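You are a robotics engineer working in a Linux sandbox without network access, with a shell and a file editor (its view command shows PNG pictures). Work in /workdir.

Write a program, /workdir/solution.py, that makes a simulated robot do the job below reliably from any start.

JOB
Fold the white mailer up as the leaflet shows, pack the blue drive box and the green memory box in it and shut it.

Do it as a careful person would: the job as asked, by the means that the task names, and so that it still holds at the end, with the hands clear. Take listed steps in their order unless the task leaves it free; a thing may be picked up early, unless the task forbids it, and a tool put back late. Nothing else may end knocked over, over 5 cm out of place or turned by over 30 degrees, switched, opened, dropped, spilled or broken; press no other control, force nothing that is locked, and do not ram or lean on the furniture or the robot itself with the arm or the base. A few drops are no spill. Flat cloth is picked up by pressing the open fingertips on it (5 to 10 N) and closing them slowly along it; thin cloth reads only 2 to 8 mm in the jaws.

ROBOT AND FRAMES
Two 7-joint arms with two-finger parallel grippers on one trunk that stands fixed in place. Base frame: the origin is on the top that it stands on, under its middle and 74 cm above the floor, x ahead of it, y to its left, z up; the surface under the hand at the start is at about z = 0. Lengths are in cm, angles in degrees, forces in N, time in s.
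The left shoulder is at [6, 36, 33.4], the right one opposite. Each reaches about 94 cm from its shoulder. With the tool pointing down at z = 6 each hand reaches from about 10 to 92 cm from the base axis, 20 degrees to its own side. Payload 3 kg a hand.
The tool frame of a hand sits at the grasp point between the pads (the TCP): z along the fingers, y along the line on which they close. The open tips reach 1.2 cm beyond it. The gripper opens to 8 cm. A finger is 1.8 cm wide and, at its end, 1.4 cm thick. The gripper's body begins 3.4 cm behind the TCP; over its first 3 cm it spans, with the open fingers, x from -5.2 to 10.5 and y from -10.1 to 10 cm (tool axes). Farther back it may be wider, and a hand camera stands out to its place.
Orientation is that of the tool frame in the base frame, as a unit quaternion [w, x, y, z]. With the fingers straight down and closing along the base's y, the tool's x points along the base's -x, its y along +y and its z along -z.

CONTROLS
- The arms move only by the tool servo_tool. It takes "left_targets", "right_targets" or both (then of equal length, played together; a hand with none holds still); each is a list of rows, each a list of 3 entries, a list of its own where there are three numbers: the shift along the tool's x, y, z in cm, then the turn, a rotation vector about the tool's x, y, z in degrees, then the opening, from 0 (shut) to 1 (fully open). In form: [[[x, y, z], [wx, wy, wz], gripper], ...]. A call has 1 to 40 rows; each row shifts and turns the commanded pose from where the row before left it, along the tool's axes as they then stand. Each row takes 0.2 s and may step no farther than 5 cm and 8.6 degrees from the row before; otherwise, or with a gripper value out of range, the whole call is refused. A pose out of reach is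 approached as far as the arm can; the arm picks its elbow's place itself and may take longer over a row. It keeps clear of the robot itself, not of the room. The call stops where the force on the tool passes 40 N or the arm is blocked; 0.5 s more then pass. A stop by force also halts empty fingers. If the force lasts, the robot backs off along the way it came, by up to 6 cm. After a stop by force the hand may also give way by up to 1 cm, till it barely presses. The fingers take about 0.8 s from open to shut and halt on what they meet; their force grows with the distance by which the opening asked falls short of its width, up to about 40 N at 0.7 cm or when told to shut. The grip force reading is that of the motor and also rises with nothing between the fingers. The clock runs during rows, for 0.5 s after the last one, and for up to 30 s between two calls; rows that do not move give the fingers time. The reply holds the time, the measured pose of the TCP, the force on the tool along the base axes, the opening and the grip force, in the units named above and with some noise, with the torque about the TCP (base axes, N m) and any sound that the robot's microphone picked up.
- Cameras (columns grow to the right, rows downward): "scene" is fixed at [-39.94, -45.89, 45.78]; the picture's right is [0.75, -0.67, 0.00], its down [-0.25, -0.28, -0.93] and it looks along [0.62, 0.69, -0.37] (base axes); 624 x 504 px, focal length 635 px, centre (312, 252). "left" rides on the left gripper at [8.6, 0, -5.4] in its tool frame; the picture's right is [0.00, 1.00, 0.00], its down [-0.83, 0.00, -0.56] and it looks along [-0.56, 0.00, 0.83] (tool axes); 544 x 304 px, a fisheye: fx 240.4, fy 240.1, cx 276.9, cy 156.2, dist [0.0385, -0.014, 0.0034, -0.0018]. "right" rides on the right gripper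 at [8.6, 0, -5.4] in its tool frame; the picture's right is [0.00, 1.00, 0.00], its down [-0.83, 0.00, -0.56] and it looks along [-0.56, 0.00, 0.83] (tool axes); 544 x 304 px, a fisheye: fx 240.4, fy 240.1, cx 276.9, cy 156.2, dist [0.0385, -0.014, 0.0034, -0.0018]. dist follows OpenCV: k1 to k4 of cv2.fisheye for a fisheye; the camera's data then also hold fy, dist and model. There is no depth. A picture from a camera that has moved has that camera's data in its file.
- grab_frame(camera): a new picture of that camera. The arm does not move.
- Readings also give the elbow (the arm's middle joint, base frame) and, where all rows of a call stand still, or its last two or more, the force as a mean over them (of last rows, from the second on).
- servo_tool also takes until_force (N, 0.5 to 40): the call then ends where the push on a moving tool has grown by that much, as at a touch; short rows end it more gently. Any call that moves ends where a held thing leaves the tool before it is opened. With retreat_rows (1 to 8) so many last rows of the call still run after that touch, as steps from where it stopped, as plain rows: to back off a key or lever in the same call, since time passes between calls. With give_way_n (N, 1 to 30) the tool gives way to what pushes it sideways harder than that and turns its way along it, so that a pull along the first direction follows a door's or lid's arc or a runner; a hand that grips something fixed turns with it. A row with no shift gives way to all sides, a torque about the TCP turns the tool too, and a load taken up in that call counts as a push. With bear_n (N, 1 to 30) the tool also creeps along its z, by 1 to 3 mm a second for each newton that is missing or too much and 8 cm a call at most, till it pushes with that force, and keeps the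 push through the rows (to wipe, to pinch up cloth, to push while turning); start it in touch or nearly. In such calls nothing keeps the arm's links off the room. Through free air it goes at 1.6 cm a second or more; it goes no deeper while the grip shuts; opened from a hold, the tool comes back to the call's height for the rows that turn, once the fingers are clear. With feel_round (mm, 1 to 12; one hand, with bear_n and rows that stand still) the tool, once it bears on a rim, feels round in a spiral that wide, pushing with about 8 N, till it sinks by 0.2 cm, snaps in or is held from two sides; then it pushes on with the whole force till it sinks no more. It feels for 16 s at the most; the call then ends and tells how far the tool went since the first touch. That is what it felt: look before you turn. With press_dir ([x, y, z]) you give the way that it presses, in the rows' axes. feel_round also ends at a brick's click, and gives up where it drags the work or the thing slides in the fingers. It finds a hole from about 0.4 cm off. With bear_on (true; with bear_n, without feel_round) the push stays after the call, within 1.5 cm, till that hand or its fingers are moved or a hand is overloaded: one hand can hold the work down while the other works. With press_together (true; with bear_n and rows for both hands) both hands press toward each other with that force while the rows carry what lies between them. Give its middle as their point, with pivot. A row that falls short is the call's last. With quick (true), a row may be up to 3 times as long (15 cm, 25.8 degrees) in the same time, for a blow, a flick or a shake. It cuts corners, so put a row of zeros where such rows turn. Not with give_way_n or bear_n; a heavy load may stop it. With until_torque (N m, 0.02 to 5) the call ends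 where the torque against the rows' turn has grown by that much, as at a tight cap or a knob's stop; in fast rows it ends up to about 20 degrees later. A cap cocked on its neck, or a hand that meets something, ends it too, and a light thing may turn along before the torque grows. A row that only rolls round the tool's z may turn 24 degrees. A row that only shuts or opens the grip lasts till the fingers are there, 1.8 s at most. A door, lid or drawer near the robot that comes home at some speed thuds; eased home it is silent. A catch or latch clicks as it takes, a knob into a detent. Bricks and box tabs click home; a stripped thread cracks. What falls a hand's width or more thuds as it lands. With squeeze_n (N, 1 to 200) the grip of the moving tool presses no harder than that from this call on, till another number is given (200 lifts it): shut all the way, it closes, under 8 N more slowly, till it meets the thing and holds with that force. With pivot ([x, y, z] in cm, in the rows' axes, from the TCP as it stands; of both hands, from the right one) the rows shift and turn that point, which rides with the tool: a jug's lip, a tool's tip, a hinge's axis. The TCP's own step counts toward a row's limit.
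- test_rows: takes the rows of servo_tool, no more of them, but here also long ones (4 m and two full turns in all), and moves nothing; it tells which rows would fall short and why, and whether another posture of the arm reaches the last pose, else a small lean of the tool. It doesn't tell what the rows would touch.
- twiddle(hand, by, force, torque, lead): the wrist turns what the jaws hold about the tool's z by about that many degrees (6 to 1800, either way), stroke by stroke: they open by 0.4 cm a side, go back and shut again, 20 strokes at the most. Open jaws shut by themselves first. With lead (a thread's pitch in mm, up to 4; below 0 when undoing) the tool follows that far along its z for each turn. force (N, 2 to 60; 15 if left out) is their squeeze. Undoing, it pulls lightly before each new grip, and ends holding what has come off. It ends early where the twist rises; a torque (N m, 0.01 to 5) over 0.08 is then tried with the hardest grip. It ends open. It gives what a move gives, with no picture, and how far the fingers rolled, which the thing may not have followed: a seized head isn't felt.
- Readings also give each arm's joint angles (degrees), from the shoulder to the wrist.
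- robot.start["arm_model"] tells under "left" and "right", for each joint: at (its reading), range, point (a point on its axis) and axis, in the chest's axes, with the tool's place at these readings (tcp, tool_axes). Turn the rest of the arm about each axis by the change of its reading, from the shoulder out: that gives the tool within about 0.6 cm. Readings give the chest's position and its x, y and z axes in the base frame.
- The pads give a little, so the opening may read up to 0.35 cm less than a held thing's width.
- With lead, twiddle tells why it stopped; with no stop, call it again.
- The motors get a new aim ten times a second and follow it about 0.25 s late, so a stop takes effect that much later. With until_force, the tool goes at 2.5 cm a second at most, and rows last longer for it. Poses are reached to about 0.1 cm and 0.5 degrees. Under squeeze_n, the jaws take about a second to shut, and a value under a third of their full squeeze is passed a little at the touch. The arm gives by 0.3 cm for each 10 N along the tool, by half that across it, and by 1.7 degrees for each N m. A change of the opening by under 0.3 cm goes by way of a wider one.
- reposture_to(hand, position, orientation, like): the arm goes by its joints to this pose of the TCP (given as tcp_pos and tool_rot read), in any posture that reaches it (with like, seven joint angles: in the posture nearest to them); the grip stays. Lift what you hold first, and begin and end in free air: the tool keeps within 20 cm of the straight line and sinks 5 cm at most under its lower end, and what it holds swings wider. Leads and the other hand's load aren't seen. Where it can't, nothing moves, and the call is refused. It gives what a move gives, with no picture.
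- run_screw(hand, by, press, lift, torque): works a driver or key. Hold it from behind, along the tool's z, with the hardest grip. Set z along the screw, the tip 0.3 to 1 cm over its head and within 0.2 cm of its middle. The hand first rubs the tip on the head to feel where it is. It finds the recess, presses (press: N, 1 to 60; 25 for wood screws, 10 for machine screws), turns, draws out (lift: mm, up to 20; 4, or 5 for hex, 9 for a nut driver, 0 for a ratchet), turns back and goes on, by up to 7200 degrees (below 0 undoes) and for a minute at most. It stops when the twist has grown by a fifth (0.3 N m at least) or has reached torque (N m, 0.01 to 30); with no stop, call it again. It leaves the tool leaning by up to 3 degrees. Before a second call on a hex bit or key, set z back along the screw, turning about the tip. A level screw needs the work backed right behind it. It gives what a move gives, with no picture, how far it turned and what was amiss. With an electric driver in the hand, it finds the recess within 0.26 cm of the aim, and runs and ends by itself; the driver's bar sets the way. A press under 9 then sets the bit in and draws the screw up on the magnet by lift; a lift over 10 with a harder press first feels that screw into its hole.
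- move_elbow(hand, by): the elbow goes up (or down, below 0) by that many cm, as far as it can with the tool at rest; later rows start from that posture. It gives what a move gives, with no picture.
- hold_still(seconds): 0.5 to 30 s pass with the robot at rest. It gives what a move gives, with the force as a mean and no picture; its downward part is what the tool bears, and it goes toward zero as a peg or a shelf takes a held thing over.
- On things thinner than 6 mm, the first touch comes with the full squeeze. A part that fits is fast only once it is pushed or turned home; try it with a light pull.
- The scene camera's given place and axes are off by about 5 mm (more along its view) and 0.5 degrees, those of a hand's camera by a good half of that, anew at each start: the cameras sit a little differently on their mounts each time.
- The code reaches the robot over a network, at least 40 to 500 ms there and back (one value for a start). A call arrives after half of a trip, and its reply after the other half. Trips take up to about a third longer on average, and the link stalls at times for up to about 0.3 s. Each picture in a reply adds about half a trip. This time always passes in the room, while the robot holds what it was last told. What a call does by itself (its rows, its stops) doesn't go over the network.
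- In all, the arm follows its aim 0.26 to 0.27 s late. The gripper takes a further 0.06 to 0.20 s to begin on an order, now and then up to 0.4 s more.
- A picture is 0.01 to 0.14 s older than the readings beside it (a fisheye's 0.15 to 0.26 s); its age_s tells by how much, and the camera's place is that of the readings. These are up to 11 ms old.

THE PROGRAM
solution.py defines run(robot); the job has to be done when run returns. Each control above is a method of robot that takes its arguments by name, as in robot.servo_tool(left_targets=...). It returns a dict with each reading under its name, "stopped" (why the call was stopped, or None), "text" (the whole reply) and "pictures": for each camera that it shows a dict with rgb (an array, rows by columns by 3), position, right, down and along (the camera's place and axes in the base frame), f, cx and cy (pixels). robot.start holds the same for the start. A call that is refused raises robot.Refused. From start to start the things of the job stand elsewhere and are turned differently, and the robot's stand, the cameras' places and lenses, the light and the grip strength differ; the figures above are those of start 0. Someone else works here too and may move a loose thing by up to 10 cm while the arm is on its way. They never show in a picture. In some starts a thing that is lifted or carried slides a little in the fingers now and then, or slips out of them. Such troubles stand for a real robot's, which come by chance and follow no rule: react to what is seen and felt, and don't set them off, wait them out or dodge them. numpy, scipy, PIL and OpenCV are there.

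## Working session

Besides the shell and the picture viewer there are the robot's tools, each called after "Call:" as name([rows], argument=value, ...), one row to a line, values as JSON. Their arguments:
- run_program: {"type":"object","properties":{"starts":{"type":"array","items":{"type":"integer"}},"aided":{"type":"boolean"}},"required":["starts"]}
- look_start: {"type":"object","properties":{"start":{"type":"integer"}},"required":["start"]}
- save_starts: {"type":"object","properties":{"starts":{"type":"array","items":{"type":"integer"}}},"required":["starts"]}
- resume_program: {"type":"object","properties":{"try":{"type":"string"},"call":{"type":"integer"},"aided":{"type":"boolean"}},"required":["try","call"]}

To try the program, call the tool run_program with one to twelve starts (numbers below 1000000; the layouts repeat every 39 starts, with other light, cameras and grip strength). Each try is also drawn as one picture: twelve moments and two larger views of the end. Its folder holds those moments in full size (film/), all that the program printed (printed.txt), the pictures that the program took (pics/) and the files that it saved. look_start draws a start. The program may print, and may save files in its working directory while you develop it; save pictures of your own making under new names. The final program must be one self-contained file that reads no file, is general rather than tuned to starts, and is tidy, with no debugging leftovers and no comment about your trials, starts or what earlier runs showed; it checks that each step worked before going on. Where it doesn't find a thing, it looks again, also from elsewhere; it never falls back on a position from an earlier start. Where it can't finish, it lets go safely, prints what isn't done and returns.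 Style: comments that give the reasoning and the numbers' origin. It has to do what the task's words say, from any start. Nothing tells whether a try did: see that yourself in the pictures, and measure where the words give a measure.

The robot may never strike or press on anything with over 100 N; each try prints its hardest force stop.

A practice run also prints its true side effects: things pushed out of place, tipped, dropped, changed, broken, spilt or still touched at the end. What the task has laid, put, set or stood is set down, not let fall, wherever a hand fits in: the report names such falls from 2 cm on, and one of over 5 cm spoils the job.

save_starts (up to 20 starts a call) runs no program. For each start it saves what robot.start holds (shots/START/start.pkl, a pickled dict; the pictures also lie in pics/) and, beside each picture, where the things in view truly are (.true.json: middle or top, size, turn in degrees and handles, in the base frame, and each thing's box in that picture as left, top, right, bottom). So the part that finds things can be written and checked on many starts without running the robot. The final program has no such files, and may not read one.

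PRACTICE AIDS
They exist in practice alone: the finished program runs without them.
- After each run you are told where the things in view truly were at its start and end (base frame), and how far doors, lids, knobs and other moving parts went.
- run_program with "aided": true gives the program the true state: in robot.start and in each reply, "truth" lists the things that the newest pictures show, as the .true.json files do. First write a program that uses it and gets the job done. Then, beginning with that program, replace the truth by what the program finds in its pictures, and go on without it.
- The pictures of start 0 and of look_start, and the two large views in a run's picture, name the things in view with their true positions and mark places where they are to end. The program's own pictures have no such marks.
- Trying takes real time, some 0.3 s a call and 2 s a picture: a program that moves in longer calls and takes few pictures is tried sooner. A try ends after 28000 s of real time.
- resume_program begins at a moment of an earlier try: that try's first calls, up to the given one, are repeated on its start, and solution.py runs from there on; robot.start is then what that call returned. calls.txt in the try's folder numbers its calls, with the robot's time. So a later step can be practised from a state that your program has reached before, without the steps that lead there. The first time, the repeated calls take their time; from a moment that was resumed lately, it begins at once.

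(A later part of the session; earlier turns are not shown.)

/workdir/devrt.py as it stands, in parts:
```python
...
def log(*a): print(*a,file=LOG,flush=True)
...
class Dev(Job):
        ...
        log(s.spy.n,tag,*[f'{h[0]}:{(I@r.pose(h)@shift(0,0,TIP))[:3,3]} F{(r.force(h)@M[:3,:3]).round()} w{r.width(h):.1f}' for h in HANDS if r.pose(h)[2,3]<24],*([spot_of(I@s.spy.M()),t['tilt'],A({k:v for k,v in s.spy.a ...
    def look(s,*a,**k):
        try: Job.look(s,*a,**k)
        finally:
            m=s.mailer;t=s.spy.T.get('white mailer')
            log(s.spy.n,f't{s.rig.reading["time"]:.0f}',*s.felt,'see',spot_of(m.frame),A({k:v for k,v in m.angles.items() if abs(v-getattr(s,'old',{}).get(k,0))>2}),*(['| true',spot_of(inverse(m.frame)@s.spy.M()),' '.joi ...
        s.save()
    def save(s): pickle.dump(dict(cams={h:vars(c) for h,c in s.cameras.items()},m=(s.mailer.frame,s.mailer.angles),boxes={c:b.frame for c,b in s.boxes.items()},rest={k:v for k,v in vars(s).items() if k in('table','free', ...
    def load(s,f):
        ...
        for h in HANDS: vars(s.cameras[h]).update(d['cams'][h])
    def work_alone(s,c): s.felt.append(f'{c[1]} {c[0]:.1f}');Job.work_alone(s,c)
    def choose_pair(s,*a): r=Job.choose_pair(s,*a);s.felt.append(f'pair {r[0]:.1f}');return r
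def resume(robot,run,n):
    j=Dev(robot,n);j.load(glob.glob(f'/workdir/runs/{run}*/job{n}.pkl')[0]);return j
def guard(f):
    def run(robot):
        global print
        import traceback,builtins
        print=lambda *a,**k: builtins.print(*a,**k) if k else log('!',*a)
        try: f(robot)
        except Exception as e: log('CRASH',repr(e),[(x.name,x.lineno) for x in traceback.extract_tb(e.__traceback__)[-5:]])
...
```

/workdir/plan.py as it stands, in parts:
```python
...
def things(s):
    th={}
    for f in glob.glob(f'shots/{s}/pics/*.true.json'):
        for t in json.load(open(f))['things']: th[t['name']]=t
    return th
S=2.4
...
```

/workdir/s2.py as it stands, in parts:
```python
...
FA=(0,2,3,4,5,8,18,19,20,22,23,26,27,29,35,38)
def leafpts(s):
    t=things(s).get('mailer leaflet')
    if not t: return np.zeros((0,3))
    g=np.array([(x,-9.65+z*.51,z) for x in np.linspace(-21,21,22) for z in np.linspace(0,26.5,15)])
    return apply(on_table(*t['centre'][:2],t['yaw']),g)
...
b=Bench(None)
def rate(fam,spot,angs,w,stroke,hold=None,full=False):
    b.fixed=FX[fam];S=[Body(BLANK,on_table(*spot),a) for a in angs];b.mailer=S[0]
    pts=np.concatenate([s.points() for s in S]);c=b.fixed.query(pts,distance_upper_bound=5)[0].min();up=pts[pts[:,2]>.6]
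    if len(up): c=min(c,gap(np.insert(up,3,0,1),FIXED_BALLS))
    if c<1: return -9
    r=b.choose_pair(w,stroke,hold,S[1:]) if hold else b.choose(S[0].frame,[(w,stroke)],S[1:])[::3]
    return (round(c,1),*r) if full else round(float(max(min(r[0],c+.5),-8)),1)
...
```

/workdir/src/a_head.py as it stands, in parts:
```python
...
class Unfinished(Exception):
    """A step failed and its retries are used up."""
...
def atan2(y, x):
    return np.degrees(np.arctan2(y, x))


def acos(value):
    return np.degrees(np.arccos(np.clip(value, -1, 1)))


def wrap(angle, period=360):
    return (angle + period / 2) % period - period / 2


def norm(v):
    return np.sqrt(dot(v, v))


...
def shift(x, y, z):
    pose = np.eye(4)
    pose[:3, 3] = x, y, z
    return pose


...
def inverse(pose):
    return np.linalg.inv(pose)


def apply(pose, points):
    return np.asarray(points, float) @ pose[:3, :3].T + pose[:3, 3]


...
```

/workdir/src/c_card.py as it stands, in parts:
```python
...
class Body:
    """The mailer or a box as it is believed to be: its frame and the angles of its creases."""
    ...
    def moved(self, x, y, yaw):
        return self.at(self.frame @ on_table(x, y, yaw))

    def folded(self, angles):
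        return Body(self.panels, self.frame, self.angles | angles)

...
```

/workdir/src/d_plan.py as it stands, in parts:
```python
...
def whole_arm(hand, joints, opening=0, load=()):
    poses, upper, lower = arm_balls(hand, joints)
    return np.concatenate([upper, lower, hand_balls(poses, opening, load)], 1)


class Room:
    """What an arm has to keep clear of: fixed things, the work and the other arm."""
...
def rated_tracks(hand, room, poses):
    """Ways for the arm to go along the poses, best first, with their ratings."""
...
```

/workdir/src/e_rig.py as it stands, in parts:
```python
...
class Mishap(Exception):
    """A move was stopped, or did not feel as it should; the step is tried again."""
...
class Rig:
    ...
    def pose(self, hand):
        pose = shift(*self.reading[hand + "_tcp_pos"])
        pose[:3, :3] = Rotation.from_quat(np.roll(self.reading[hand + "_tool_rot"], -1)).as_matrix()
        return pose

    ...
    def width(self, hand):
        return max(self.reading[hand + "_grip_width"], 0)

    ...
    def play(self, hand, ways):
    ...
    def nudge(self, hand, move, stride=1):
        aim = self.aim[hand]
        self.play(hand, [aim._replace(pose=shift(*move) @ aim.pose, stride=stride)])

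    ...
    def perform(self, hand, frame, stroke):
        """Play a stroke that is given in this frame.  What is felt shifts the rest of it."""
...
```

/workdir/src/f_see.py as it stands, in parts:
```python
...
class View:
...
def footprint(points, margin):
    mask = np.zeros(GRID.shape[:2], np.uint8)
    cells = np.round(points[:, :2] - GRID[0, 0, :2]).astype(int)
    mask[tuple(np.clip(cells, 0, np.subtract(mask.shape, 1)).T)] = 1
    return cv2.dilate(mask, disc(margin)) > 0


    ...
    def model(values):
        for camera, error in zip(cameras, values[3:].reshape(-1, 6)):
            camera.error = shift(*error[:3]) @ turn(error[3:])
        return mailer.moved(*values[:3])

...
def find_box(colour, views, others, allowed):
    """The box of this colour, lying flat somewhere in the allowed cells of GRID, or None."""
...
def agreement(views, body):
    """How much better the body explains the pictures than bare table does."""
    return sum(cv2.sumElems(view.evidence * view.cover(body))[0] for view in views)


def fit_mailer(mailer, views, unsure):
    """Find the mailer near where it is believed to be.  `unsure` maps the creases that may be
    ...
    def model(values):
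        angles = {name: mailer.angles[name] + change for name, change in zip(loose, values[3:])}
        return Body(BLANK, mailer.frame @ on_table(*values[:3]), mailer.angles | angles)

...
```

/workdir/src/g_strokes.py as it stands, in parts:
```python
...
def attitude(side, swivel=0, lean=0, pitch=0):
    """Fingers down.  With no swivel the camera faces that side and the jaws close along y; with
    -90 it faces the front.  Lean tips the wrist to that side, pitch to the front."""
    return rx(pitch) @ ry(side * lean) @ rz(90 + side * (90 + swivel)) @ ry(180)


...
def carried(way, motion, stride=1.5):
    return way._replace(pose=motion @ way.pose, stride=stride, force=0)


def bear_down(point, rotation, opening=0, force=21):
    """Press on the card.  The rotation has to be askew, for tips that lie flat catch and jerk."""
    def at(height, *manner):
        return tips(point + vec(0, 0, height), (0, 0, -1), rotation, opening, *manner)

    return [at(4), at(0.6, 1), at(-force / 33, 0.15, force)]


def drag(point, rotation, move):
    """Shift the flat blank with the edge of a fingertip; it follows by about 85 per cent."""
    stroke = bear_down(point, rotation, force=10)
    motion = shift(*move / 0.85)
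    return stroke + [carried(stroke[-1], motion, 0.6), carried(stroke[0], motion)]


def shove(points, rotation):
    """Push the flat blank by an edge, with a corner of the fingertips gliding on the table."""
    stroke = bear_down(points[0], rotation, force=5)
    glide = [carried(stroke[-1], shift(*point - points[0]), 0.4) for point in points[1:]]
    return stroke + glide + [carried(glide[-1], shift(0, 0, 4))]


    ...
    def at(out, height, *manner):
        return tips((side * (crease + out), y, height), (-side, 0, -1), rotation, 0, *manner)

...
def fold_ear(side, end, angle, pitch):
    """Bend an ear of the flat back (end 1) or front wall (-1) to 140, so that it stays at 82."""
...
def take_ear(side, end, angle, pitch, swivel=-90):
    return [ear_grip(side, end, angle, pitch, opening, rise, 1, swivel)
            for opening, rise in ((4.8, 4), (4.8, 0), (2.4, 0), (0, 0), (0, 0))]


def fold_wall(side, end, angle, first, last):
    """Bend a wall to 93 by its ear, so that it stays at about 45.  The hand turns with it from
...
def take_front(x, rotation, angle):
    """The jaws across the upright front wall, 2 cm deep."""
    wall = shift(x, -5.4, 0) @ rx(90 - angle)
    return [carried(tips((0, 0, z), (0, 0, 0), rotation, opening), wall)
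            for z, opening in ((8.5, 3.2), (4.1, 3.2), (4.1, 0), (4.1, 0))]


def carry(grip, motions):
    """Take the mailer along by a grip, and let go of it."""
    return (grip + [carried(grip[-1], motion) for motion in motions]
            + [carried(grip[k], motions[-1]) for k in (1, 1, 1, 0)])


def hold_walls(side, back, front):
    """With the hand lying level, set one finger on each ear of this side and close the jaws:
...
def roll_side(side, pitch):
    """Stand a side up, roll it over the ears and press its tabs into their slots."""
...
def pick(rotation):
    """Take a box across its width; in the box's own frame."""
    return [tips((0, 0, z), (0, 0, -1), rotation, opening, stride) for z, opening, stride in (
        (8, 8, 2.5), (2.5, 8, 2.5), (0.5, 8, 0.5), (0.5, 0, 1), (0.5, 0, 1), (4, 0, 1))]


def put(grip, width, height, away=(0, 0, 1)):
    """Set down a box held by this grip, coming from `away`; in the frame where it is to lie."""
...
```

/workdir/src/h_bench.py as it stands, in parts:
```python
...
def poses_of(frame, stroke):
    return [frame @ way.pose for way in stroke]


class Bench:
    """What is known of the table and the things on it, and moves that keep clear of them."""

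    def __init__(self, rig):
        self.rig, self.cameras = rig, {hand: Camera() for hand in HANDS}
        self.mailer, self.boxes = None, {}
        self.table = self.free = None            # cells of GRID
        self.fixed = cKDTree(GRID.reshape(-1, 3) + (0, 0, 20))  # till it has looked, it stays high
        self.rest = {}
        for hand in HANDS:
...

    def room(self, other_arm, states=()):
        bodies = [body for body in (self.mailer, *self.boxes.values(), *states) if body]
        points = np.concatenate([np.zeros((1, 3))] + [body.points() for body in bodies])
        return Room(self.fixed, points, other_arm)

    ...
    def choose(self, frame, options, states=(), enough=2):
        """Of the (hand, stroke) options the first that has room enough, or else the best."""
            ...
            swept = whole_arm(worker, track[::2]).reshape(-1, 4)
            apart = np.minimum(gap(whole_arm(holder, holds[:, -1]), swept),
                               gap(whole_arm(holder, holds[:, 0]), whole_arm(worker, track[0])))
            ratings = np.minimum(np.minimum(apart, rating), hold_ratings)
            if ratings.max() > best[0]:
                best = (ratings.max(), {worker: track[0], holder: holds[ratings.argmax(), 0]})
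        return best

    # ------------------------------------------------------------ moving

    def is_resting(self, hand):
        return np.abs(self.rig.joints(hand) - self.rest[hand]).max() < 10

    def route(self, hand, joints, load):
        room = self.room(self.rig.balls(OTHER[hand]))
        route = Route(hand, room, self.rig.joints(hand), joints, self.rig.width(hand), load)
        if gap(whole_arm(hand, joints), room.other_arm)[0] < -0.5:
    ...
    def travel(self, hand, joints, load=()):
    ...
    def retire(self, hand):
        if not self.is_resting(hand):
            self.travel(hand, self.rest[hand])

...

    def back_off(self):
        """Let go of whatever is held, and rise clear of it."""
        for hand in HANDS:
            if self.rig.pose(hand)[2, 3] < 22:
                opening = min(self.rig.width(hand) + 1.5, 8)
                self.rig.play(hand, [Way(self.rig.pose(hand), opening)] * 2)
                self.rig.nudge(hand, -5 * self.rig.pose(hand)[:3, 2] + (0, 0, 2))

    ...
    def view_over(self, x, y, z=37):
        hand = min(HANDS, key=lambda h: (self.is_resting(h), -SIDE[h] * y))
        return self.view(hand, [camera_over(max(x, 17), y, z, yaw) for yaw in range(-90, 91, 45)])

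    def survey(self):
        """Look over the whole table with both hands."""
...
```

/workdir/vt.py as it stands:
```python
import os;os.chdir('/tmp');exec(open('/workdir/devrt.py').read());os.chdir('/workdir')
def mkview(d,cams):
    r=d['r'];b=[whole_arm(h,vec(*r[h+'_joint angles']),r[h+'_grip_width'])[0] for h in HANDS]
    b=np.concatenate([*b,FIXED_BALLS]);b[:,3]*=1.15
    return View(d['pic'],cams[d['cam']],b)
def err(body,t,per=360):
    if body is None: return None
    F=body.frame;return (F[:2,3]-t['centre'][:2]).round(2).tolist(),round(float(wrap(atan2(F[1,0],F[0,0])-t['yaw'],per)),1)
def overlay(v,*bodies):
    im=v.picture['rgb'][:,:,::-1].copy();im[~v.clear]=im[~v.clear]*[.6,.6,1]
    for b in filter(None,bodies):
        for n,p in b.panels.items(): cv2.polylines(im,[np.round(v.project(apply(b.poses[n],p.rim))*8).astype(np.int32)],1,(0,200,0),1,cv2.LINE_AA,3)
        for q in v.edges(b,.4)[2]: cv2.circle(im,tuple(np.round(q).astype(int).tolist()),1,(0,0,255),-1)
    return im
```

```bash
cd /workdir; python3 - <<'E'
p='src/h_bench.py';s=open(p).read()
a=s.index('    def room(self');b=s.index('    # ------------------------------------------------------------ moving')
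s=s[:a]+'''    def room(self, other_arm, bodies=None):
        bodies = bodies or [body for body in (self.mailer, *self.boxes.values()) if body]
        points = np.concatenate([np.zeros((1, 3))] + [body.points() for body in bodies])
        return Room(self.fixed, points, other_arm)

    def tracks(self, hand, poses, bodies=None):
        """Rated ways along the poses while the other arm rests."""
        resting = whole_arm(OTHER[hand], self.rest[OTHER[hand]], 8)
        return rated_tracks(hand, self.room(resting, bodies), poses)

    def plan(self, frame, hand, stroke, hold=None, bodies=None):
        """The best postures for a stroke, during which the other hand may keep up a hold."""
        works, ratings = self.tracks(hand, poses_of(frame, stroke), bodies)
        best = Plan(-np.inf, hand, stroke, hold, {})
        if len(works) and not hold:
            return best._replace(rating=ratings[0], starts={hand: works[0, 0]})
        if len(works):
            holder = OTHER[hand]
            holds, hold_ratings = self.tracks(holder, poses_of(frame, hold), bodies)
            for track, rating in zip(works, ratings):
                if rating <= best.rating or not len(holds):
                    break
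                swept = whole_arm(hand, track[::2]).reshape(-1, 4)
                apart = np.minimum(gap(whole_arm(holder, holds[:, -1]), swept),
                                   gap(whole_arm(holder, holds[:, 0]), whole_arm(hand, track[0])))
                both = np.minimum(np.minimum(apart, rating), hold_ratings)
                if both.max() > best.rating:
                    starts = {hand: track[0], holder: holds[both.argmax(), 0]}
                    best = best._replace(rating=both.max(), starts=starts)
        return best

'''+s[b:]
a=s.index('    def work_alone(');b=s.index('    def back_off(')
s=s[:a]+'''    def take_places(self, plan):
        if plan.rating < -0.5:
            raise Mishap("the arms have no room for the stroke")
        if not plan.hold:
            self.retire(OTHER[plan.hand])
        for hand in sorted(plan.starts, key=self.is_resting):
            self.travel(hand, plan.starts[hand])

    def carry_out(self, plan):
        holder, frame = OTHER[plan.hand], self.mailer.frame
        self.take_places(plan)
        if plan.hold:
            self.rig.perform(holder, frame, plan.hold)
        self.rig.perform(plan.hand, frame, plan.stroke)
        if plan.hold:
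            self.rig.nudge(holder, (0, 0, 0.8), 0.3)
            self.rig.perform(holder, frame, plan.hold[:1])
            self.retire(holder)

'''+s[b:]
s=s.replace('''class Bench:
''','''class Plan(NamedTuple):
    rating: float  # the least room that the arms have on their way
    hand: str = None
    stroke: list = None
    hold: list = None
    starts: dict = None  # the postures to begin in


def best_of(plans, enough=2):
    """The first plan that has room enough, or else the best."""
    best = Plan(-np.inf)
    for plan in plans:
        best = max(best, plan, key=lambda p: p[0])
        if best[0] > enough:
            break
    return best


class Bench:
''')
a=s.index('    def look(')
s=s[:a]+'''    def spot_box(self, colour, views, radius):
        near = norm(GRID - self.boxes[colour].frame[:3, 3]) < radius
        others = [self.mailer] + [box for name, box in self.boxes.items() if name != colour]
        box = find_box(colour, views, others, self.free & near)
        self.boxes[colour] = box or self.boxes[colour]
        return box is not None

    def look(self, believed=None, unsure=None):
        """See where the mailer is and how it is folded, starting from what is believed."""
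        self.mailer = believed or self.mailer
        x, y, _ = apply(self.mailer.frame, (0, 1, 0))
        views, guess = [], self.mailer
        for dx, dy in ((0, 0), (6, 10), (6, -10)):
            views.append(self.view_over(x + dx, y + dy))
            if dx:  # the first look has failed, so somebody may have moved it
                guess = max((self.mailer.moved(*step) for step in product(
                    range(-12, 13, 4), range(-12, 13, 4), range(-40, 41, 20))),
                    key=lambda body: agreement(views, body))
            mailer, seen = fit_mailer(guess, views, unsure or {})
            if seen > 0.7:
                self.mailer = mailer
                for colour in self.boxes:
                    self.spot_box(colour, views, 13)
                return
            unsure = {name: (0, 100) for name in BLANK if name != "bottom"} if dx else unsure
        raise Mishap("the mailer does not look as it should")


'''
open(p,'w').write(s)
E
cat > src/i_move.py <<'E'
# ---------------------------------------------------------------- moving the work

MIDDLE, MEAN_RADIUS = vec(0, 5.5, 0), 13  # of the blank's area, which decide how it slides


def spot_of(frame):
    return vec(frame[0, 3], frame[1, 3], atan2(frame[1, 0], frame[0, 0]))


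def way_to(frame, spot):
    """From a frame on the table to a spot (x, y, yaw), turning the short way."""
    way = spot - spot_of(frame)
    return vec(way[0], way[1], wrap(way[2]))


def frames_along(frame, spots):
    frames = [frame]
    for spot in spots:
        start, way = spot_of(frames[-1]), way_to(frames[-1], spot)
        count = int(max(norm(way[:2]) / 4, abs(way[2]) / 12)) + 1
        frames += [on_table(*start + way * k / count) for k in range(1, count + 1)]
    return frames


def slide(point, move):
    """How the flat blank moves when this point of it is taken along by a fingertip."""
    motion = np.eye(4)
    for _ in range(10):
        lever = motion[:3, :3] @ (point - MIDDLE)
        angle = np.degrees(np.cross(lever, move / 10)[2] / (MEAN_RADIUS ** 2 + lever @ lever))
        motion = shift(*move / 10) @ motion @ shift(*point) @ rz(angle) @ shift(*-point)
    return motion


class Mover(Bench):
    """Brings the mailer and the boxes to other places."""

    def is_on_table(self, frame, points):
        return not np.any(footprint(apply(frame, points), 1) & ~self.free)

    def room_for(self, mailer):
        """Free space round the mailer.  Flat card slides under the robot's feet."""
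        points = mailer.points()
        raised = np.insert(points[points[:, 2] > 0.8], 3, 0, 1)
        return min(self.fixed.query(points, distance_upper_bound=5)[0].min(),
                   gap(raised, FIXED_BALLS) if len(raised) else 5)

    def slides(self, spot):
        """Ways to bring the flat blank nearer to the spot: its motion, and strokes that make it."""
        frame = self.mailer.frame
        for x, y in [(0, y) for y in (-8, -3, 1, 3.5, 5.5, 8, 11, 15, 20, 24)] + [
                (x, y) for x in (-6, 6) for y in (3, 5.5, 8)] + [(-15, 2), (15, 2)]:
            point = vec(x, y, CARD)
            move = apply(inverse(frame) @ on_table(*spot), point) - point
            if self.is_on_table(frame, [point, point + 1.2 * move]):
                yield slide(point, move), [drag(point, rz(yaw) @ attitude(1, 0, 2, 15), move)
                                           for yaw in range(0, 360, 90)]
        angle = np.clip(way_to(frame, spot)[2], -30, 30)
        s = np.copysign(1, angle)
        for point, push in (((18, -4.9 * s), (0, s)), ((-18, 4.9 * s), (0, -s)),
                            ((7.15 * s, 23.8), (-s, 0)), ((12.55 * s, 17.5), (-s, 0))):
            # Pushed on a far edge, it turns about a point on the other side of its middle.
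            point, push = vec(*point, 0), vec(*push, 0)
            lever = np.cross(push, np.cross(point - MIDDLE, push))
            pivot = shift(*MIDDLE - lever * MEAN_RADIUS ** 2 / (lever @ lever))
            motions = [pivot @ rz(a) @ inverse(pivot) for a in np.linspace(0, angle, 5)]
            path = [point - 2.2 * push] + [apply(motion, point - 1.1 * push) for motion in motions]
            heading = atan2(push[1], push[0]) + angle / 2
            if self.is_on_table(frame, path):
                yield motions[-1], [shove(path, rz(heading + half_turn) @ attitude(1, 0, 2, 2))
                                    for half_turn in (0, 180)]

    def slide_plans(self, spot):
        def rest_of_way(option):
            way = way_to(frame @ option[0], spot)
            return norm(way[:2]) + 3 * abs(way[2])  # a shift is more easily made than a turn

        frame = self.mailer.frame
        least_room = min(self.room_for(self.mailer) - 0.3, 0.7)
        for motion, strokes in sorted(self.slides(spot), key=rest_of_way):
            if self.room_for(self.mailer.at(frame @ motion)) > least_room:
                plan = best_of(self.plan(frame, hand, stroke) for stroke in strokes for hand in HANDS)
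                yield plan.rating, plan, frames_along(frame, [spot_of(frame @ motion)])

    def carry_plans(self, spot):
        frame, angles = self.mailer.frame, self.mailer.angles
        frames, detour = frames_along(frame, [spot]), vec(0, 0, 0)
        for k in range(1, len(frames) - 1):  # bend the way round whatever stands near it
            detour = max((detour + (x, y, 0) for x, y in product(range(-2, 3), repeat=2)),
                         key=lambda d: min(self.room_for(self.mailer.at(shift(*d) @ frames[k])), 2.5)
                         - norm(d) / 20)
            frames[k] = shift(*detour) @ frames[k]
        if angles["inner", 1] > 45:
            grips = [take_front(3, attitude(side, 0, lean), angles["front"])
                     for lean in (0, 15, -15) for side in (1, -1)]
        else:
            grips = [take_ear(side, end, angles[wall], pitch, swivel)
                     for pitch, swivel, (wall, end), side in product(
                         (20, 0, -20), (-90, 90), (("front", -1), ("back", 1)), (1, -1))
                     if angles[wall + " ear", side] > 70
                     and (pitch >= 0 or wall == "front" or angles["back"] < 10)]
        for share in (1, 0.7, 0.4):
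            part = frames[:max(round(share * len(frames)), 2)]
            plan = best_of(self.plan(frame, hand, carry(grip, inverse(frame) @ part[1:]))
                           for grip in grips for hand in HANDS)
            yield plan.rating, plan, part

    def plan_move(self, spot):
        """One stroke that brings the mailer nearer to the spot, and the frames it goes through."""
        has_handle = any(self.mailer.angles["back ear", side] > 70 for side in (1, -1))
        best = best_of((self.carry_plans if has_handle else self.slide_plans)(spot), enough=1)
        if best[0] < -0.5:
            raise Mishap("no hand has room to move the mailer")
        return best[1:]

    # ------------------------------------------------------------ the two boxes

    def search_box(self, colour):
        x, y, _ = self.boxes[colour].frame[:3, 3]
        if not (self.spot_box(colour, [self.view_over(x, y)], 16)
                or self.spot_box(colour, self.survey(), 100)):
            raise Unfinished("finding the %s box" % colour)

    def pick_plans(self, colour, tilts):
        """A box close under a shoulder is out of that arm's reach unless the hand is tilted."""
        frame = self.boxes[colour].frame
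        hands = sorted(HANDS, key=lambda hand: -SIDE[hand] * frame[1, 3])
        for tilt, hand, half_turn in product(tilts, hands, (0, 180)):
            plan = self.plan(frame, hand, pick(rz(half_turn) @ ry(180 + tilt)))
            if plan.rating > 1:
                yield plan

    def holds(self, hand, colour):
        return abs(self.rig.width(hand) + 0.2 - BOX_SIZE[colour][1]) < 0.6

    def transfer(self, colour, taking, target, putting):
        """Carry out a plan for taking the box and one for putting it down."""
        hand, grip = taking.hand, taking.stroke[3].pose
        self.rig.play(hand, [self.rig.aim[hand]._replace(opening=8)])
        self.take_places(taking)
        planned = self.boxes[colour].frame
        if not self.spot_box(colour, [self.snap(hand)], 6):
            raise Mishap("the box is no longer where it was")
        x, y, yaw = spot_of(inverse(planned) @ self.boxes[colour].frame)
        if np.hypot(x, y) > 2 or abs(wrap(yaw, 180)) > 10:
            raise Mishap("the box has been moved")
        origin = planned @ on_table(x, y, wrap(yaw, 180))
        self.rig.perform(hand, origin, taking.stroke)
        box = self.boxes.pop(colour)  # while it is held it is no obstacle, but a load
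        load = np.insert(apply(inverse(grip), [(x, 0, 0.8) for x in (-3.5, 0, 3.5)]), 3, 2.6, 1)
        try:
            if self.holds(hand, colour):
                self.travel(hand, putting.starts[hand], load)
            if not self.holds(hand, colour):
                raise Mishap("the box is not in the jaws")
            self.rig.perform(hand, target, putting.stroke)
            box = box.at(target)
        except Mishap:
            if self.holds(hand, colour):  # it is put back rather than let fall
                self.rig.nudge(hand, (0, 0, 4))
                self.travel(hand, taking.starts[hand], load)
                self.rig.perform(hand, origin, put(grip, BOX_SIZE[colour][1], 3.5))
            raise
        finally:
            self.boxes[colour] = box

    def waiting_places(self, colour, hand, zone):
        """Frames on free table within this hand's reach and outside the zone, the best first."""
        def distance_from(cells):
            return cv2.distanceTransform(np.uint8(~cells), cv2.DIST_L2, 5)

        box = self.boxes[colour]
        others = [other.points() for other in self.boxes.values() if other is not box]
        taken = ~self.free | footprint(np.concatenate([FIXED_BALLS[:, :3], *others]), 4)
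        taken |= footprint(FIXED_BALLS, 11)
        reach = norm((GRID - SHOULDER * MIRROR[hand])[..., :2])
        score = np.minimum(distance_from(zone), 8) + np.minimum(distance_from(taken) - 8, 0) / 2
        score -= norm(GRID - box.frame[:3, 3]) / 50 + (reach < 29) + (reach > 72)
        score[(distance_from(taken) < 4) | (reach < 22) | (reach > 78) | (GRID[..., 0] < 5)] = 0
        while score.max() > 0.5:
            x, y, _ = best = GRID.reshape(-1, 3)[score.argmax()]
            score[norm(GRID - best) < 5] = 0
            for frame in (on_table(x, y, yaw) for yaw in range(0, 360, 45)):
                if not np.any(footprint(box.at(frame).points(), 1) & (zone | taken)):
                    yield frame

    def set_aside(self, colour, zone):
        for taking in self.pick_plans(colour, (0, 15, -15, 30, -30, 42, -42)):
            stroke = put(taking.stroke[3].pose, BOX_SIZE[colour][1], 3.5)
            for target in self.waiting_places(colour, taking.hand, zone):
                putting = self.plan(target, taking.hand, stroke)
                if putting.rating > 1.5:
                    self.transfer(colour, taking, target, putting)
                    if not self.spot_box(colour, [self.snap(taking.hand)], 6):
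                        raise Mishap("the box is not where it was put")
                    return
        raise Unfinished("finding a place for the %s box" % colour)


E
cat > src/j_job.py <<'E'
# ---------------------------------------------------------------- the job

class Task(NamedTuple):
    """One way of making a fold."""
    side: int  # of the mailer, from which the working hand comes; 0 for either
    stroke: list
    hold: list = None


def spots(xs, ys, yaws):
    return [vec(*spot) for spot in product(xs, ys, yaws)]


# Both arms have to reach the mailer, and raised card has to clear the post, the arms' feet and
# the leaflet.  That leaves these spots (x, y, yaw), among which each step picks with the model.
LID_AWAY = spots((8, 6), (0,), (-90,))
LID_ASIDE = spots((13, 11), (-7, -4), (-135,))
LID_NEAR = (spots((30, 27), (-3, -10), (110, 100)) + spots((25,), (-10,), (110,))
            + spots((22, 21, 19), (-8, -6), (120, 130)))
WALLS_UP = spots((21, 24, 27), (5, 8), (108, 95))


class Job(Mover):
    """The steps."""

    def __init__(self, rig):
        super().__init__(rig)
        self.zone = np.zeros(GRID.shape[:2], bool)  # the cells that the mailer needs

    def attempt(self, what, step, is_done, look, tries=4):
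        for _ in range(tries):
            if is_done():
                return
            try:
                step()
            except Mishap as mishap:
                print("%s: %s" % (what, mishap))
                self.back_off()
                look()
        if not is_done():
            raise Unfinished(what)

    def clear_zone(self, frames):
        """Take the boxes out of the way of the mailer as it goes through these frames."""
        zone = footprint(np.concatenate([self.mailer.at(frame).points() for frame in frames]), 2)
        for colour in list(self.boxes):
            self.attempt("setting the %s box aside" % colour,
                         lambda: self.set_aside(colour, zone | self.zone),
                         lambda: not np.any(zone & footprint(self.boxes[colour].points(), 0)),
                         lambda: self.search_box(colour))

    def plan_fold(self, frame, tasks, folds):
        """The best plan for the tasks with the mailer in this frame; `folds` are the angles that
        its creases go through."""
        states = [self.mailer.at(frame).folded(angles) for angles in ({}, *folds)]
        room = min(map(self.room_for, states)) + 0.5
        plans = []
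        for task in tasks:
            pressed = [way.pose[:3, 3] for way in task.stroke + (task.hold or []) if way.force]
            if room > 0.8 and self.is_on_table(frame, [(0, 0, 0)] + pressed):
                plans += [self.plan(frame, hand, task.stroke, task.hold, states)
                          for hand in HANDS if SIDE[hand] * task.side * frame[1, 0] >= 0]
        plan = best_of(plans)
        return plan._replace(rating=min(plan.rating, room))

    def make_fold(self, tasks, folds, choice_of_spots):
        """Bring the mailer to where the arms have room for one of the tasks, and do it."""
        def has_room(needed):
            return self.plan_fold(self.mailer.frame, tasks, folds).rating > needed

        def distance(spot):
            return norm(way_to(self.mailer.frame, spot) / (1, 1, 4))

        def move():
            plan, frames = self.plan_move(spot)
            self.clear_zone(frames)
            self.carry_out(plan)
            self.look(self.mailer.at(frames[-1]))

        if not has_room(1.5):
            rating, spot = best_of((self.plan_fold(on_table(*spot), tasks, folds).rating, spot)
                                   for spot in sorted(choice_of_spots, key=distance))[:2]
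            if rating < 0:
                raise Mishap("there is no room for it anywhere")
            self.attempt("moving the mailer", move,
                         lambda: distance(spot) < 0.6 or has_room(min(rating - 0.6, 1.5)),
                         self.look, tries=10)
        self.clear_zone([self.mailer.frame])
        self.carry_out(self.plan_fold(self.mailer.frame, tasks, folds))

    def fold(self, what, tasks, folds, least, choice_of_spots):
        """Repeat a fold till its creases are seen at their least angles.  `tasks` makes the
        strokes for the angles that the mailer has; the last of `folds` is what should stay."""
        unsure = {name: (0, 96) for name in folds[-1]}

        def step():
            self.make_fold(tasks(self.mailer.angles), folds, choice_of_spots)
            self.look(self.mailer.folded(folds[-1]), unsure)

        self.attempt(what, step, lambda: all(self.mailer.angles[n] > least[n] for n in least),
                     lambda: self.look(unsure=unsure))

    def ear(self, wall, side, pitches, choice_of_spots):
        name, end = (wall + " ear", side), 1 if wall == "back" else -1

        def tasks(angles):
            point = vec(-6 * side, 7.7 * end, CARD)
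            return [Task(side, fold_ear(side, end, angles[name], pitch),
                         bear_down(point, attitude(-side, 0, 6, pitch))) for pitch in pitches]

        self.fold("folding a %s ear" % wall, tasks, [{name: 82}], {name: 70}, choice_of_spots)

    def wall(self, name, side, pitches, choice_of_spots):
        def tasks(angles):
            return [Task(0, fold_wall(side, 1 if name == "back" else -1, angles[name], *pitches))]

        self.fold("folding the %s wall" % name, tasks, [{name: 93}, {name: 45}], {name: 36},
                  choice_of_spots)

    def side(self, side):
        strip = [(name, side) for name in ("outer", "top", "inner")]
        walls = {"back": 84, "front": 86}

        def tasks(angles):
            if side == 1:
                return [Task(1, roll_side(1, 3), hold_walls(-1, angles["back"], angles["front"]))]
            return [Task(-1, roll_side(-1, 3), hold_front(1, angles["front"]))]

        self.fold("rolling a side over", tasks, [walls, dict.fromkeys(strip, 90) | walls],
                  dict.fromkeys(strip, 75), LID_NEAR if side == 1 else WALLS_UP)

    def fold_up(self):
        lid_away = self.mailer.frame[0, 1] > 0
        way = [LID_AWAY[0], LID_ASIDE[0]] if lid_away else [LID_NEAR[0]]
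        frames = frames_along(self.mailer.frame, way + [(22, -8, 120), (26, -10, 105), WALLS_UP[0]])
        self.zone = footprint(np.concatenate([self.mailer.at(frame).points() for frame in frames]), 2)
        for side in (1, -1):
            self.ear("back", side, *(((-18, -10), LID_AWAY) if lid_away else ((14,), LID_NEAR)))
        self.wall("back", *((-1, (-45, 12), LID_ASIDE) if lid_away else (1, (-25, 35), LID_NEAR)))
        for side in (1, -1):
            self.ear("front", side, (-3, -12), LID_NEAR)
        self.wall("front", 1, (45, -12), LID_NEAR)
        for side in (1, -1):
            self.side(side)


E
python3 - <<'E'
p='/workdir/src/g_strokes.py';s=open(p).read()
s=s.replace('''def carry(grip''','''def hold_front(side, angle):
    """Hold the mailer down by this end of its front wall, leaning out of the other hand's way."""
    hold = take_front(6.2 * side, attitude(side, 0, 17), angle)
    return hold + [carried(hold[-1], shift(0, 0, -0.3), 0.1)._replace(force=10)]


def carry(grip''')
open(p,'w').write(s)
p='/workdir/devrt.py';s=open(p).read()
a=s.index('    def work_alone');b=s.index('def resume')
s=s[:a]+"    def take_places(s,p): s.felt.append(f'{p.hand} {p.rating:.1f}');Job.take_places(s,p)\n"+s[b:]
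s=s.replace("'fixed','packed'","'fixed','packed','zone'").replace("log('!',*a)","log('!',*[str(x)[:110] for x in a])")
open(p,'w').write(s)
p='/workdir/s2.py';s=open(p).read()
s=s.replace("r=b.choose_pair(w,stroke,hold,S[1:]) if hold else b.choose(S[0].frame,[(w,stroke)],S[1:])[::3]","r=b.plan(S[0].frame,w,stroke,hold,S)[::4]")
open(p,'w').write(s)
E
cat > t.py <<'E'
from s2 import *
import sys
class J(Job):
    def transfer(s,c,ta,target,pu): s.o.append(f'<{c[0]}{ta[1][0]}{acos(-ta[2][0].pose[2,2]):.0f}>');s.boxes[c]=s.boxes[c].at(target)
    def snap(s,h): pass
    def spot_box(s,*a): return True
    def back_off(s): pass
    def look(s,m=None,unsure=None):
        if m: s.mailer=m
        if m and not unsure: s.o[-1]='(%.0f,%.0f,%.0f)'%tuple(spot_of(m.frame))+(s.o[-1] if float(s.o[-1])<1 else '')
    def carry_out(s,p): s.o.append(f'{p.rating:.1f}')
def mk(s,cls=J):
    T=things(s);j=cls(None);j.o=[];fr=lambda t:on_table(*t['centre'][:2],t['yaw'])
    j.mailer=Body(BLANK,fr(T['white mailer']));j.boxes={c:Body(BOXES[c],fr(T[n]) if n in T else on_table(30,60,0)) for c,n in(('blue','blue drive box'),('green','green memory box'))}
    x,y=GRID[...,0],GRID[...,1];j.table=(abs(y-j.mailer.frame[1,3])<58)&((x>-7) if s in FA else (x<max(35,j.mailer.frame[0,3]+14)))
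    L=leafpts(s) if s in FA else BACK;j.free=j.table&~footprint(L,2);j.fixed=cKDTree(L);return j
if __name__=='__main__':
  for s in eval(sys.argv[1]):
    j=mk(s);t=time.time();E=''
    try: j.fold_up()
    except (Mishap,Unfinished) as e: E=e
    print(s,*j.o,E,'%.0fs'%(time.time()-t),flush=True)
E
(python3 t.py "range(0,14,2)" > /tmp/a.txt 2>&1 &  python3 t.py "range(1,14,2)" > /tmp/b.txt 2>&1; wait); cat /tmp/a.txt /tmp/b.txt | cut -c1-250
```

```text
0 1.2 <gr0> (8,0,-90) 1.7 (13,-4,-135) 2.1 (22,-6,130) 2.4 2.9 2.8 (27,-10,110) 2.1 (27,5,108) 2.2  6s
2 <gr0> (7,-1,-83) 2.0 (8,0,-90) 1.7 (13,-4,-135) 2.1 (22,-6,130) 2.4 2.9 2.8 (27,-10,110) 2.1 (27,5,108) 2.2  6s
4 (8,-16,-90) (8,-16,-90) (8,-16,-90) (8,-16,-90) (8,-16,-90) (8,-16,-90) (8,-16,-90) (8,-16,-90) (8,-16,-90) (8,-16,-90) moving the mailer 5s
6 <br0> (26,-3,103) 1.5 (30,-3,100) 2.4 1.8 (22,-8,120) 2.3 (19,-8,120) 1.1 (21,-8,120) 2.2 (27,-10,110) 2.1 (24,5,108) 2.2  4s
8 (9,-20,-90) (9,-20,-90) (9,-20,-90) (9,-20,-90) (9,-20,-90) (9,-20,-90) (9,-20,-90) (9,-20,-90) (9,-20,-90) (9,-20,-90) moving the mailer 9s
10 <br0> (27,-3,100) 2.5 1.6 2.4 (22,-8,120) 2.3 (19,-6,130) 1.9 (21,-6,130) 2.5 (27,-10,110) 2.1 (27,5,108) 2.2  5s
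12 (27,-3,101) 2.2 1.6 2.2 <gr15> (22,-8,120) 2.3 (19,-8,120) 1.1 (21,-8,120) 2.2 <br30> (27,-10,110) 2.1 (24,5,108) 2.2  4s
1 <gr15> 2.8 2.3 (27,-3,100) 2.4 2.5 2.5 2.5 <bl0> (27,-10,100) 2.7 (27,5,95) 2.2  4s
3 1.1 1.4 <bl0> (13,-7,-135) 2.1 (22,-6,130) 2.4 2.9 2.8 (27,-10,110) 2.1 (27,5,108) 2.2  6s
5 (14,-13,-90) (8,0,-91) 1.8 1.1 (13,-4,-135) 2.1 (22,-6,130) 2.4 (21,-6,130) 2.3 2.5 (27,-10,100) 2.7 (27,5,95) 2.2  7s
7 (28,3,100) (27,-3,100) 2.5 1.6 2.4 2.5 2.5 2.5 <br0> (27,-10,100) 2.7 (27,5,95) 2.2  4s
9 <bl0> 2.3 (30,-3,100) 2.4 1.8 2.9 (27,-3,100) 2.5 2.5 (27,-10,100) 2.7 (27,5,95) 2.2  4s
11 <gr15> 1.8 (30,-3,100) 2.4 1.8 (27,-3,100) 2.5 2.5 2.5 <br42> (27,-10,100) 2.7 (27,5,95) 2.2  4s
13 <bl0> (27,-3,99) 2.6 1.5 1.3 (22,-8,120) 2.3 (19,-8,120) 1.1 (21,-8,120) 2.2 (27,-10,110) 2.1 (24,5,108) 2.2  4s
```

```bash
cd /workdir; cat > /tmp/p.py <<'E'
import sys;sys.path.insert(0,'/workdir')
from t import *
j=mk(4);F=on_table(8,-16,-90);j.mailer=j.mailer.at(F);sp=vec(8,0,-90)
for m,st in j.slides(sp):
    w=way_to(F@m,sp);print(st[0][1].pose[:2,3].round(),w.round(),round(j.room_for(j.mailer.at(F@m)),1),round(max(j.plan(F,h,s).rating for s in st for h in HANDS),1),end=' | ')
E
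python3 /tmp/p.py
```

```text
[ 0. -8.] [ 1.  4. 33.] 5 -4.4 | [ 0. -3.] [ 0.  2. 31.] 5 -4.3 | [0. 1.] [-0. -0. 21.] 5 -3.8 | [0. 3.] [-0. -1. 11.] 5 -3.1 | [0. 5.] [0. 0. 0.] 5 -0.5 | [0. 8.] [ -0.   2. -13.] 5 1.2 | [ 0. 11.] [ -1.   5. -25.] 5 3.0 | [ 0. 15.] [ -2.   8. -32.] 5 3.0 | [ 0. 20.] [ -3.  11. -33.] 5 3.0 | [ 0. 24.] [ -4.  13. -32.] 5 2.9 | [-6.  3.] [ 1. -1.  9.] 5 -1.6 | [-6.  5.] [0. 0. 0.] 5 0.7 | [-6.  8.] [-1.  1. -9.] 5 2.9 | [6. 3.] [-1. -1. 13.] 5 -1.8 | [6. 5.] [0. 0. 0.] 5 -0.9 | [6. 8.] [  1.   2. -13.] 5 1.0 | [-15.   2.] [ 2. -0.  6.] 5 -2.6 | [15.  2.] [-3. -0. 10.] 4.4 -inf | [18. -7.] [ 0. 16.  0.] 5 -inf | [-18.   7.] [ 0. 16.  0.] 5 1.2 | [ 9. 24.] [ 0. 16.  0.] 5 2.9 | [15. 18.] [ 0. 16.  0.] 5 0.1 | 
```

```bash
cd /workdir; python3 - <<'E'
p='src/i_move.py';s=open(p).read()
s=s.replace("""                yield slide(point, move), [drag(point, rz(yaw) @ attitude(1, 0, 2, 15), move)
                                           for yaw in range(0, 360, 90)]
""","""                yield slide(point, move), [drag(point, rz(yaw) @ attitude(1, 0, lean, 15), move)
                                           for lean in (2, 14, -14) for yaw in range(0, 360, 90)]
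""")
s=s.replace("""            if self.room_for(self.mailer.at(frame @ motion)) > least_room:
""","""            if (rest_of_way([motion]) < rest_of_way([np.eye(4)]) - 0.4
                    and self.room_for(self.mailer.at(frame @ motion)) > least_room):
""")
open(p,'w').write(s)
E
(python3 t.py "[4,8]+list(range(14,39,2))" > /tmp/a.txt 2>&1 &  python3 t.py "range(15,39,2)" > /tmp/b.txt 2>&1; wait); cat /tmp/a.txt /tmp/b.txt | sed 's/(27,-10,1.0) 2.. (2.,5,[0-9]*) 2.. //' | cut -c1-200
```

```text
4 <bl0> (8,0,-90) 1.7 1.7 (13,-4,-135) 2.1 (22,-6,130) 2.4 2.3 2.8  6s
8 (9,-20,-90) <bl0> (6,-0,-86)0.7 1.2 1.0 (13,-4,-135) 2.1 (21,-8,120) 2.1 2.2 (21,-6,130) 1.9  14s
14 2.2 <gl0> (30,-3,100) 2.4 1.8 2.9 2.9 2.9 (30,-10,100) 2.8 (27,5,95) 2.2  5s
16 finding a place for the blue box 1s
18 (13,-22,-90) <bl0> (8,-0,-90) 1.7 1.7 (13,-4,-135) 2.1 (22,-6,130) 2.4 2.7 2.8  9s
20 finding a place for the blue box 1s
22 2.2 <gl15> (8,0,-90) 1.7 (13,-4,-135) 2.1 (22,-6,130) 2.4 2.9 2.8  6s
24 <bl0> (27,-3,100) 2.5 1.6 2.4 2.5 (21,-8,120) 2.2 2.2  4s
26 <gr42> (4,-20,-90) <br15> (9,-1,-85) 2.5 1.3 (13,-4,-135) 2.1 (21,-8,120) 2.2 1.9 2.2  9s
28 2.9 (30,-3,100) 2.4 1.8 2.9 2.9 2.9 (30,-10,100) 2.8 (27,5,95) 2.2  3s
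30 (27,-3,102) 2.4 1.8 2.3 2.3 2.3 2.3  3s
32 finding a place for the blue box 0s
34 <bl0> (30,-3,100) 2.9 2.4 2.1 2.9 2.9 2.7 (30,-10,100) 2.8 (27,5,95) 2.2  3s
36 <gr30> (27,-3,101) 2.4 1.7 2.3 2.3 (22,-8,120) 2.3 2.3  4s
38 <gl15> (8,0,-91) 1.8 1.1 (13,-4,-135) 2.1 (22,-6,130) 2.4 2.3 2.8  5s
15 <br0> <gr0> (27,-3,99) 2.7 1.5 1.3 (22,-8,120) 2.3 (19,-6,130) 1.9 (21,-6,130) 2.5  5s
17 (27,-3,93) 2.4 1.7 (27,-3,100) 2.4 (22,-8,120) 2.3 (19,-6,130) 1.9 (21,-6,130) 2.5  5s
19 1.4 2.6 <gr0> (13,-7,-135) 2.1 (22,-6,130) 2.4 2.9 2.8  6s
21 <gr15> (31,3,97) 2.4 2.9 (30,-3,110) 2.6 (30,-3,100) 2.9 (27,-3,100) 2.5 2.5 <br15>  6s
23 <gl0> (8,-0,-89) 1.2 1.6 (13,-4,-135) 2.1 (21,-8,120) 2.2 2.2 2.2  7s
25 (27,-3,99) 2.4 1.6 1.9 finding a place for the blue box 1s
27 <br30> (8,0,-91) 1.8 1.1 (13,-4,-135) 2.1 (21,-8,120) 2.2 2.2 2.2  8s
29 (10,-17,-90) <br15> (8,0,-90) 1.7 1.7 (13,-4,-135) 2.1 (22,-6,130) 2.4 2.9 2.8  8s
31 2.5 2.3 (27,-3,100) 2.4 2.5 2.5 2.5  3s
33 <bl0> (28,-3,95) 2.8 2.0 (27,-3,100) 2.4 (22,-8,120) 2.3 (19,-8,120) 1.1 (21,-8,120) 2.2  4s
35 (10,-18,-90) <bl0> (8,-0,-88) 1.4 1.7 (13,-4,-135) 2.1 (22,-6,130) 2.4 1.9 2.8  8s
37 <gl0> (27,-3,97) 2.4 (30,-3,100) 2.4 1.8 <br0> (22,-8,120) 2.3 (19,-6,130) 1.9 (21,-6,130) 2.5  5s
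```

```bash
cd /workdir; cat > /tmp/p.py <<'E'
import sys;sys.path.insert(0,'/workdir')
from t import *
ims=[]
for s in(16,20,25,32):
    j=mk(s)
    try: j.fold_up()
    except Unfinished: pass
    print(s,spot_of(j.mailer.frame),spot_of(j.boxes['blue'].frame),[(p.hand[0],round(acos(-p.stroke[0].pose[2,2])),round(float(p.rating),1)) for p in j.pick_plans('blue',(0,15,-15,30,-30,42,-42))])
    im=np.dstack([j.free*90,j.free*90+j.zone*60,j.free*90]).astype(np.uint8);im[footprint(j.mailer.points(),0)]=255;im[footprint(FIXED_BALLS[-12:],10)]=(0,0,200);im[footprint(j.boxes['blue'].points(),0)]=(255,0,0);im[footprint(j.boxes['green'].points(),0)]=(0,255,0);ims.append(cv2.resize(im[::-1,::-1][15:85],None,fx=3,fy=3,interpolation=0))
cv2.imwrite('/tmp/o.png',np.vstack([np.hstack(ims[:2]),np.hstack(ims[2:])]))
print(sorted([(round(float(min(norm(b.points()[:,:2]-(6,y)).min() for y in(36,-36)))),round(float(min(norm(b.frame[:2,3]-(6,y)) for y in(36,-36)))),s,c[0]) for s in range(39) for c,b in mk(s).boxes.items()])[:14])
E
python3 /tmp/p.py
```

```text
16 [24.2 13.2 97. ] [  2.8 -14.7  14. ] []
20 [  14.5  -14.8 -116. ] [ 3.8 15.9 11. ] []
25 [27.  -3.  99.2] [ 20.2 -30.4 145. ] []
32 [ 19.7   4.5 102. ] [ 15.4 -24.5 125. ] []
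[(11, 15, 25, 'b'), (11, 16, 11, 'g'), (11, 16, 21, 'g'), (11, 16, 26, 'g'), (12, 15, 32, 'b'), (12, 15, 32, 'g'), (12, 17, 1, 'g'), (12, 17, 31, 'g'), (13, 17, 12, 'g'), (13, 17, 17, 'g'), (13, 19, 13, 'b'), (14, 19, 1, 'b'), (14, 19, 22, 'b'), (14, 19, 23, 'g')]
```

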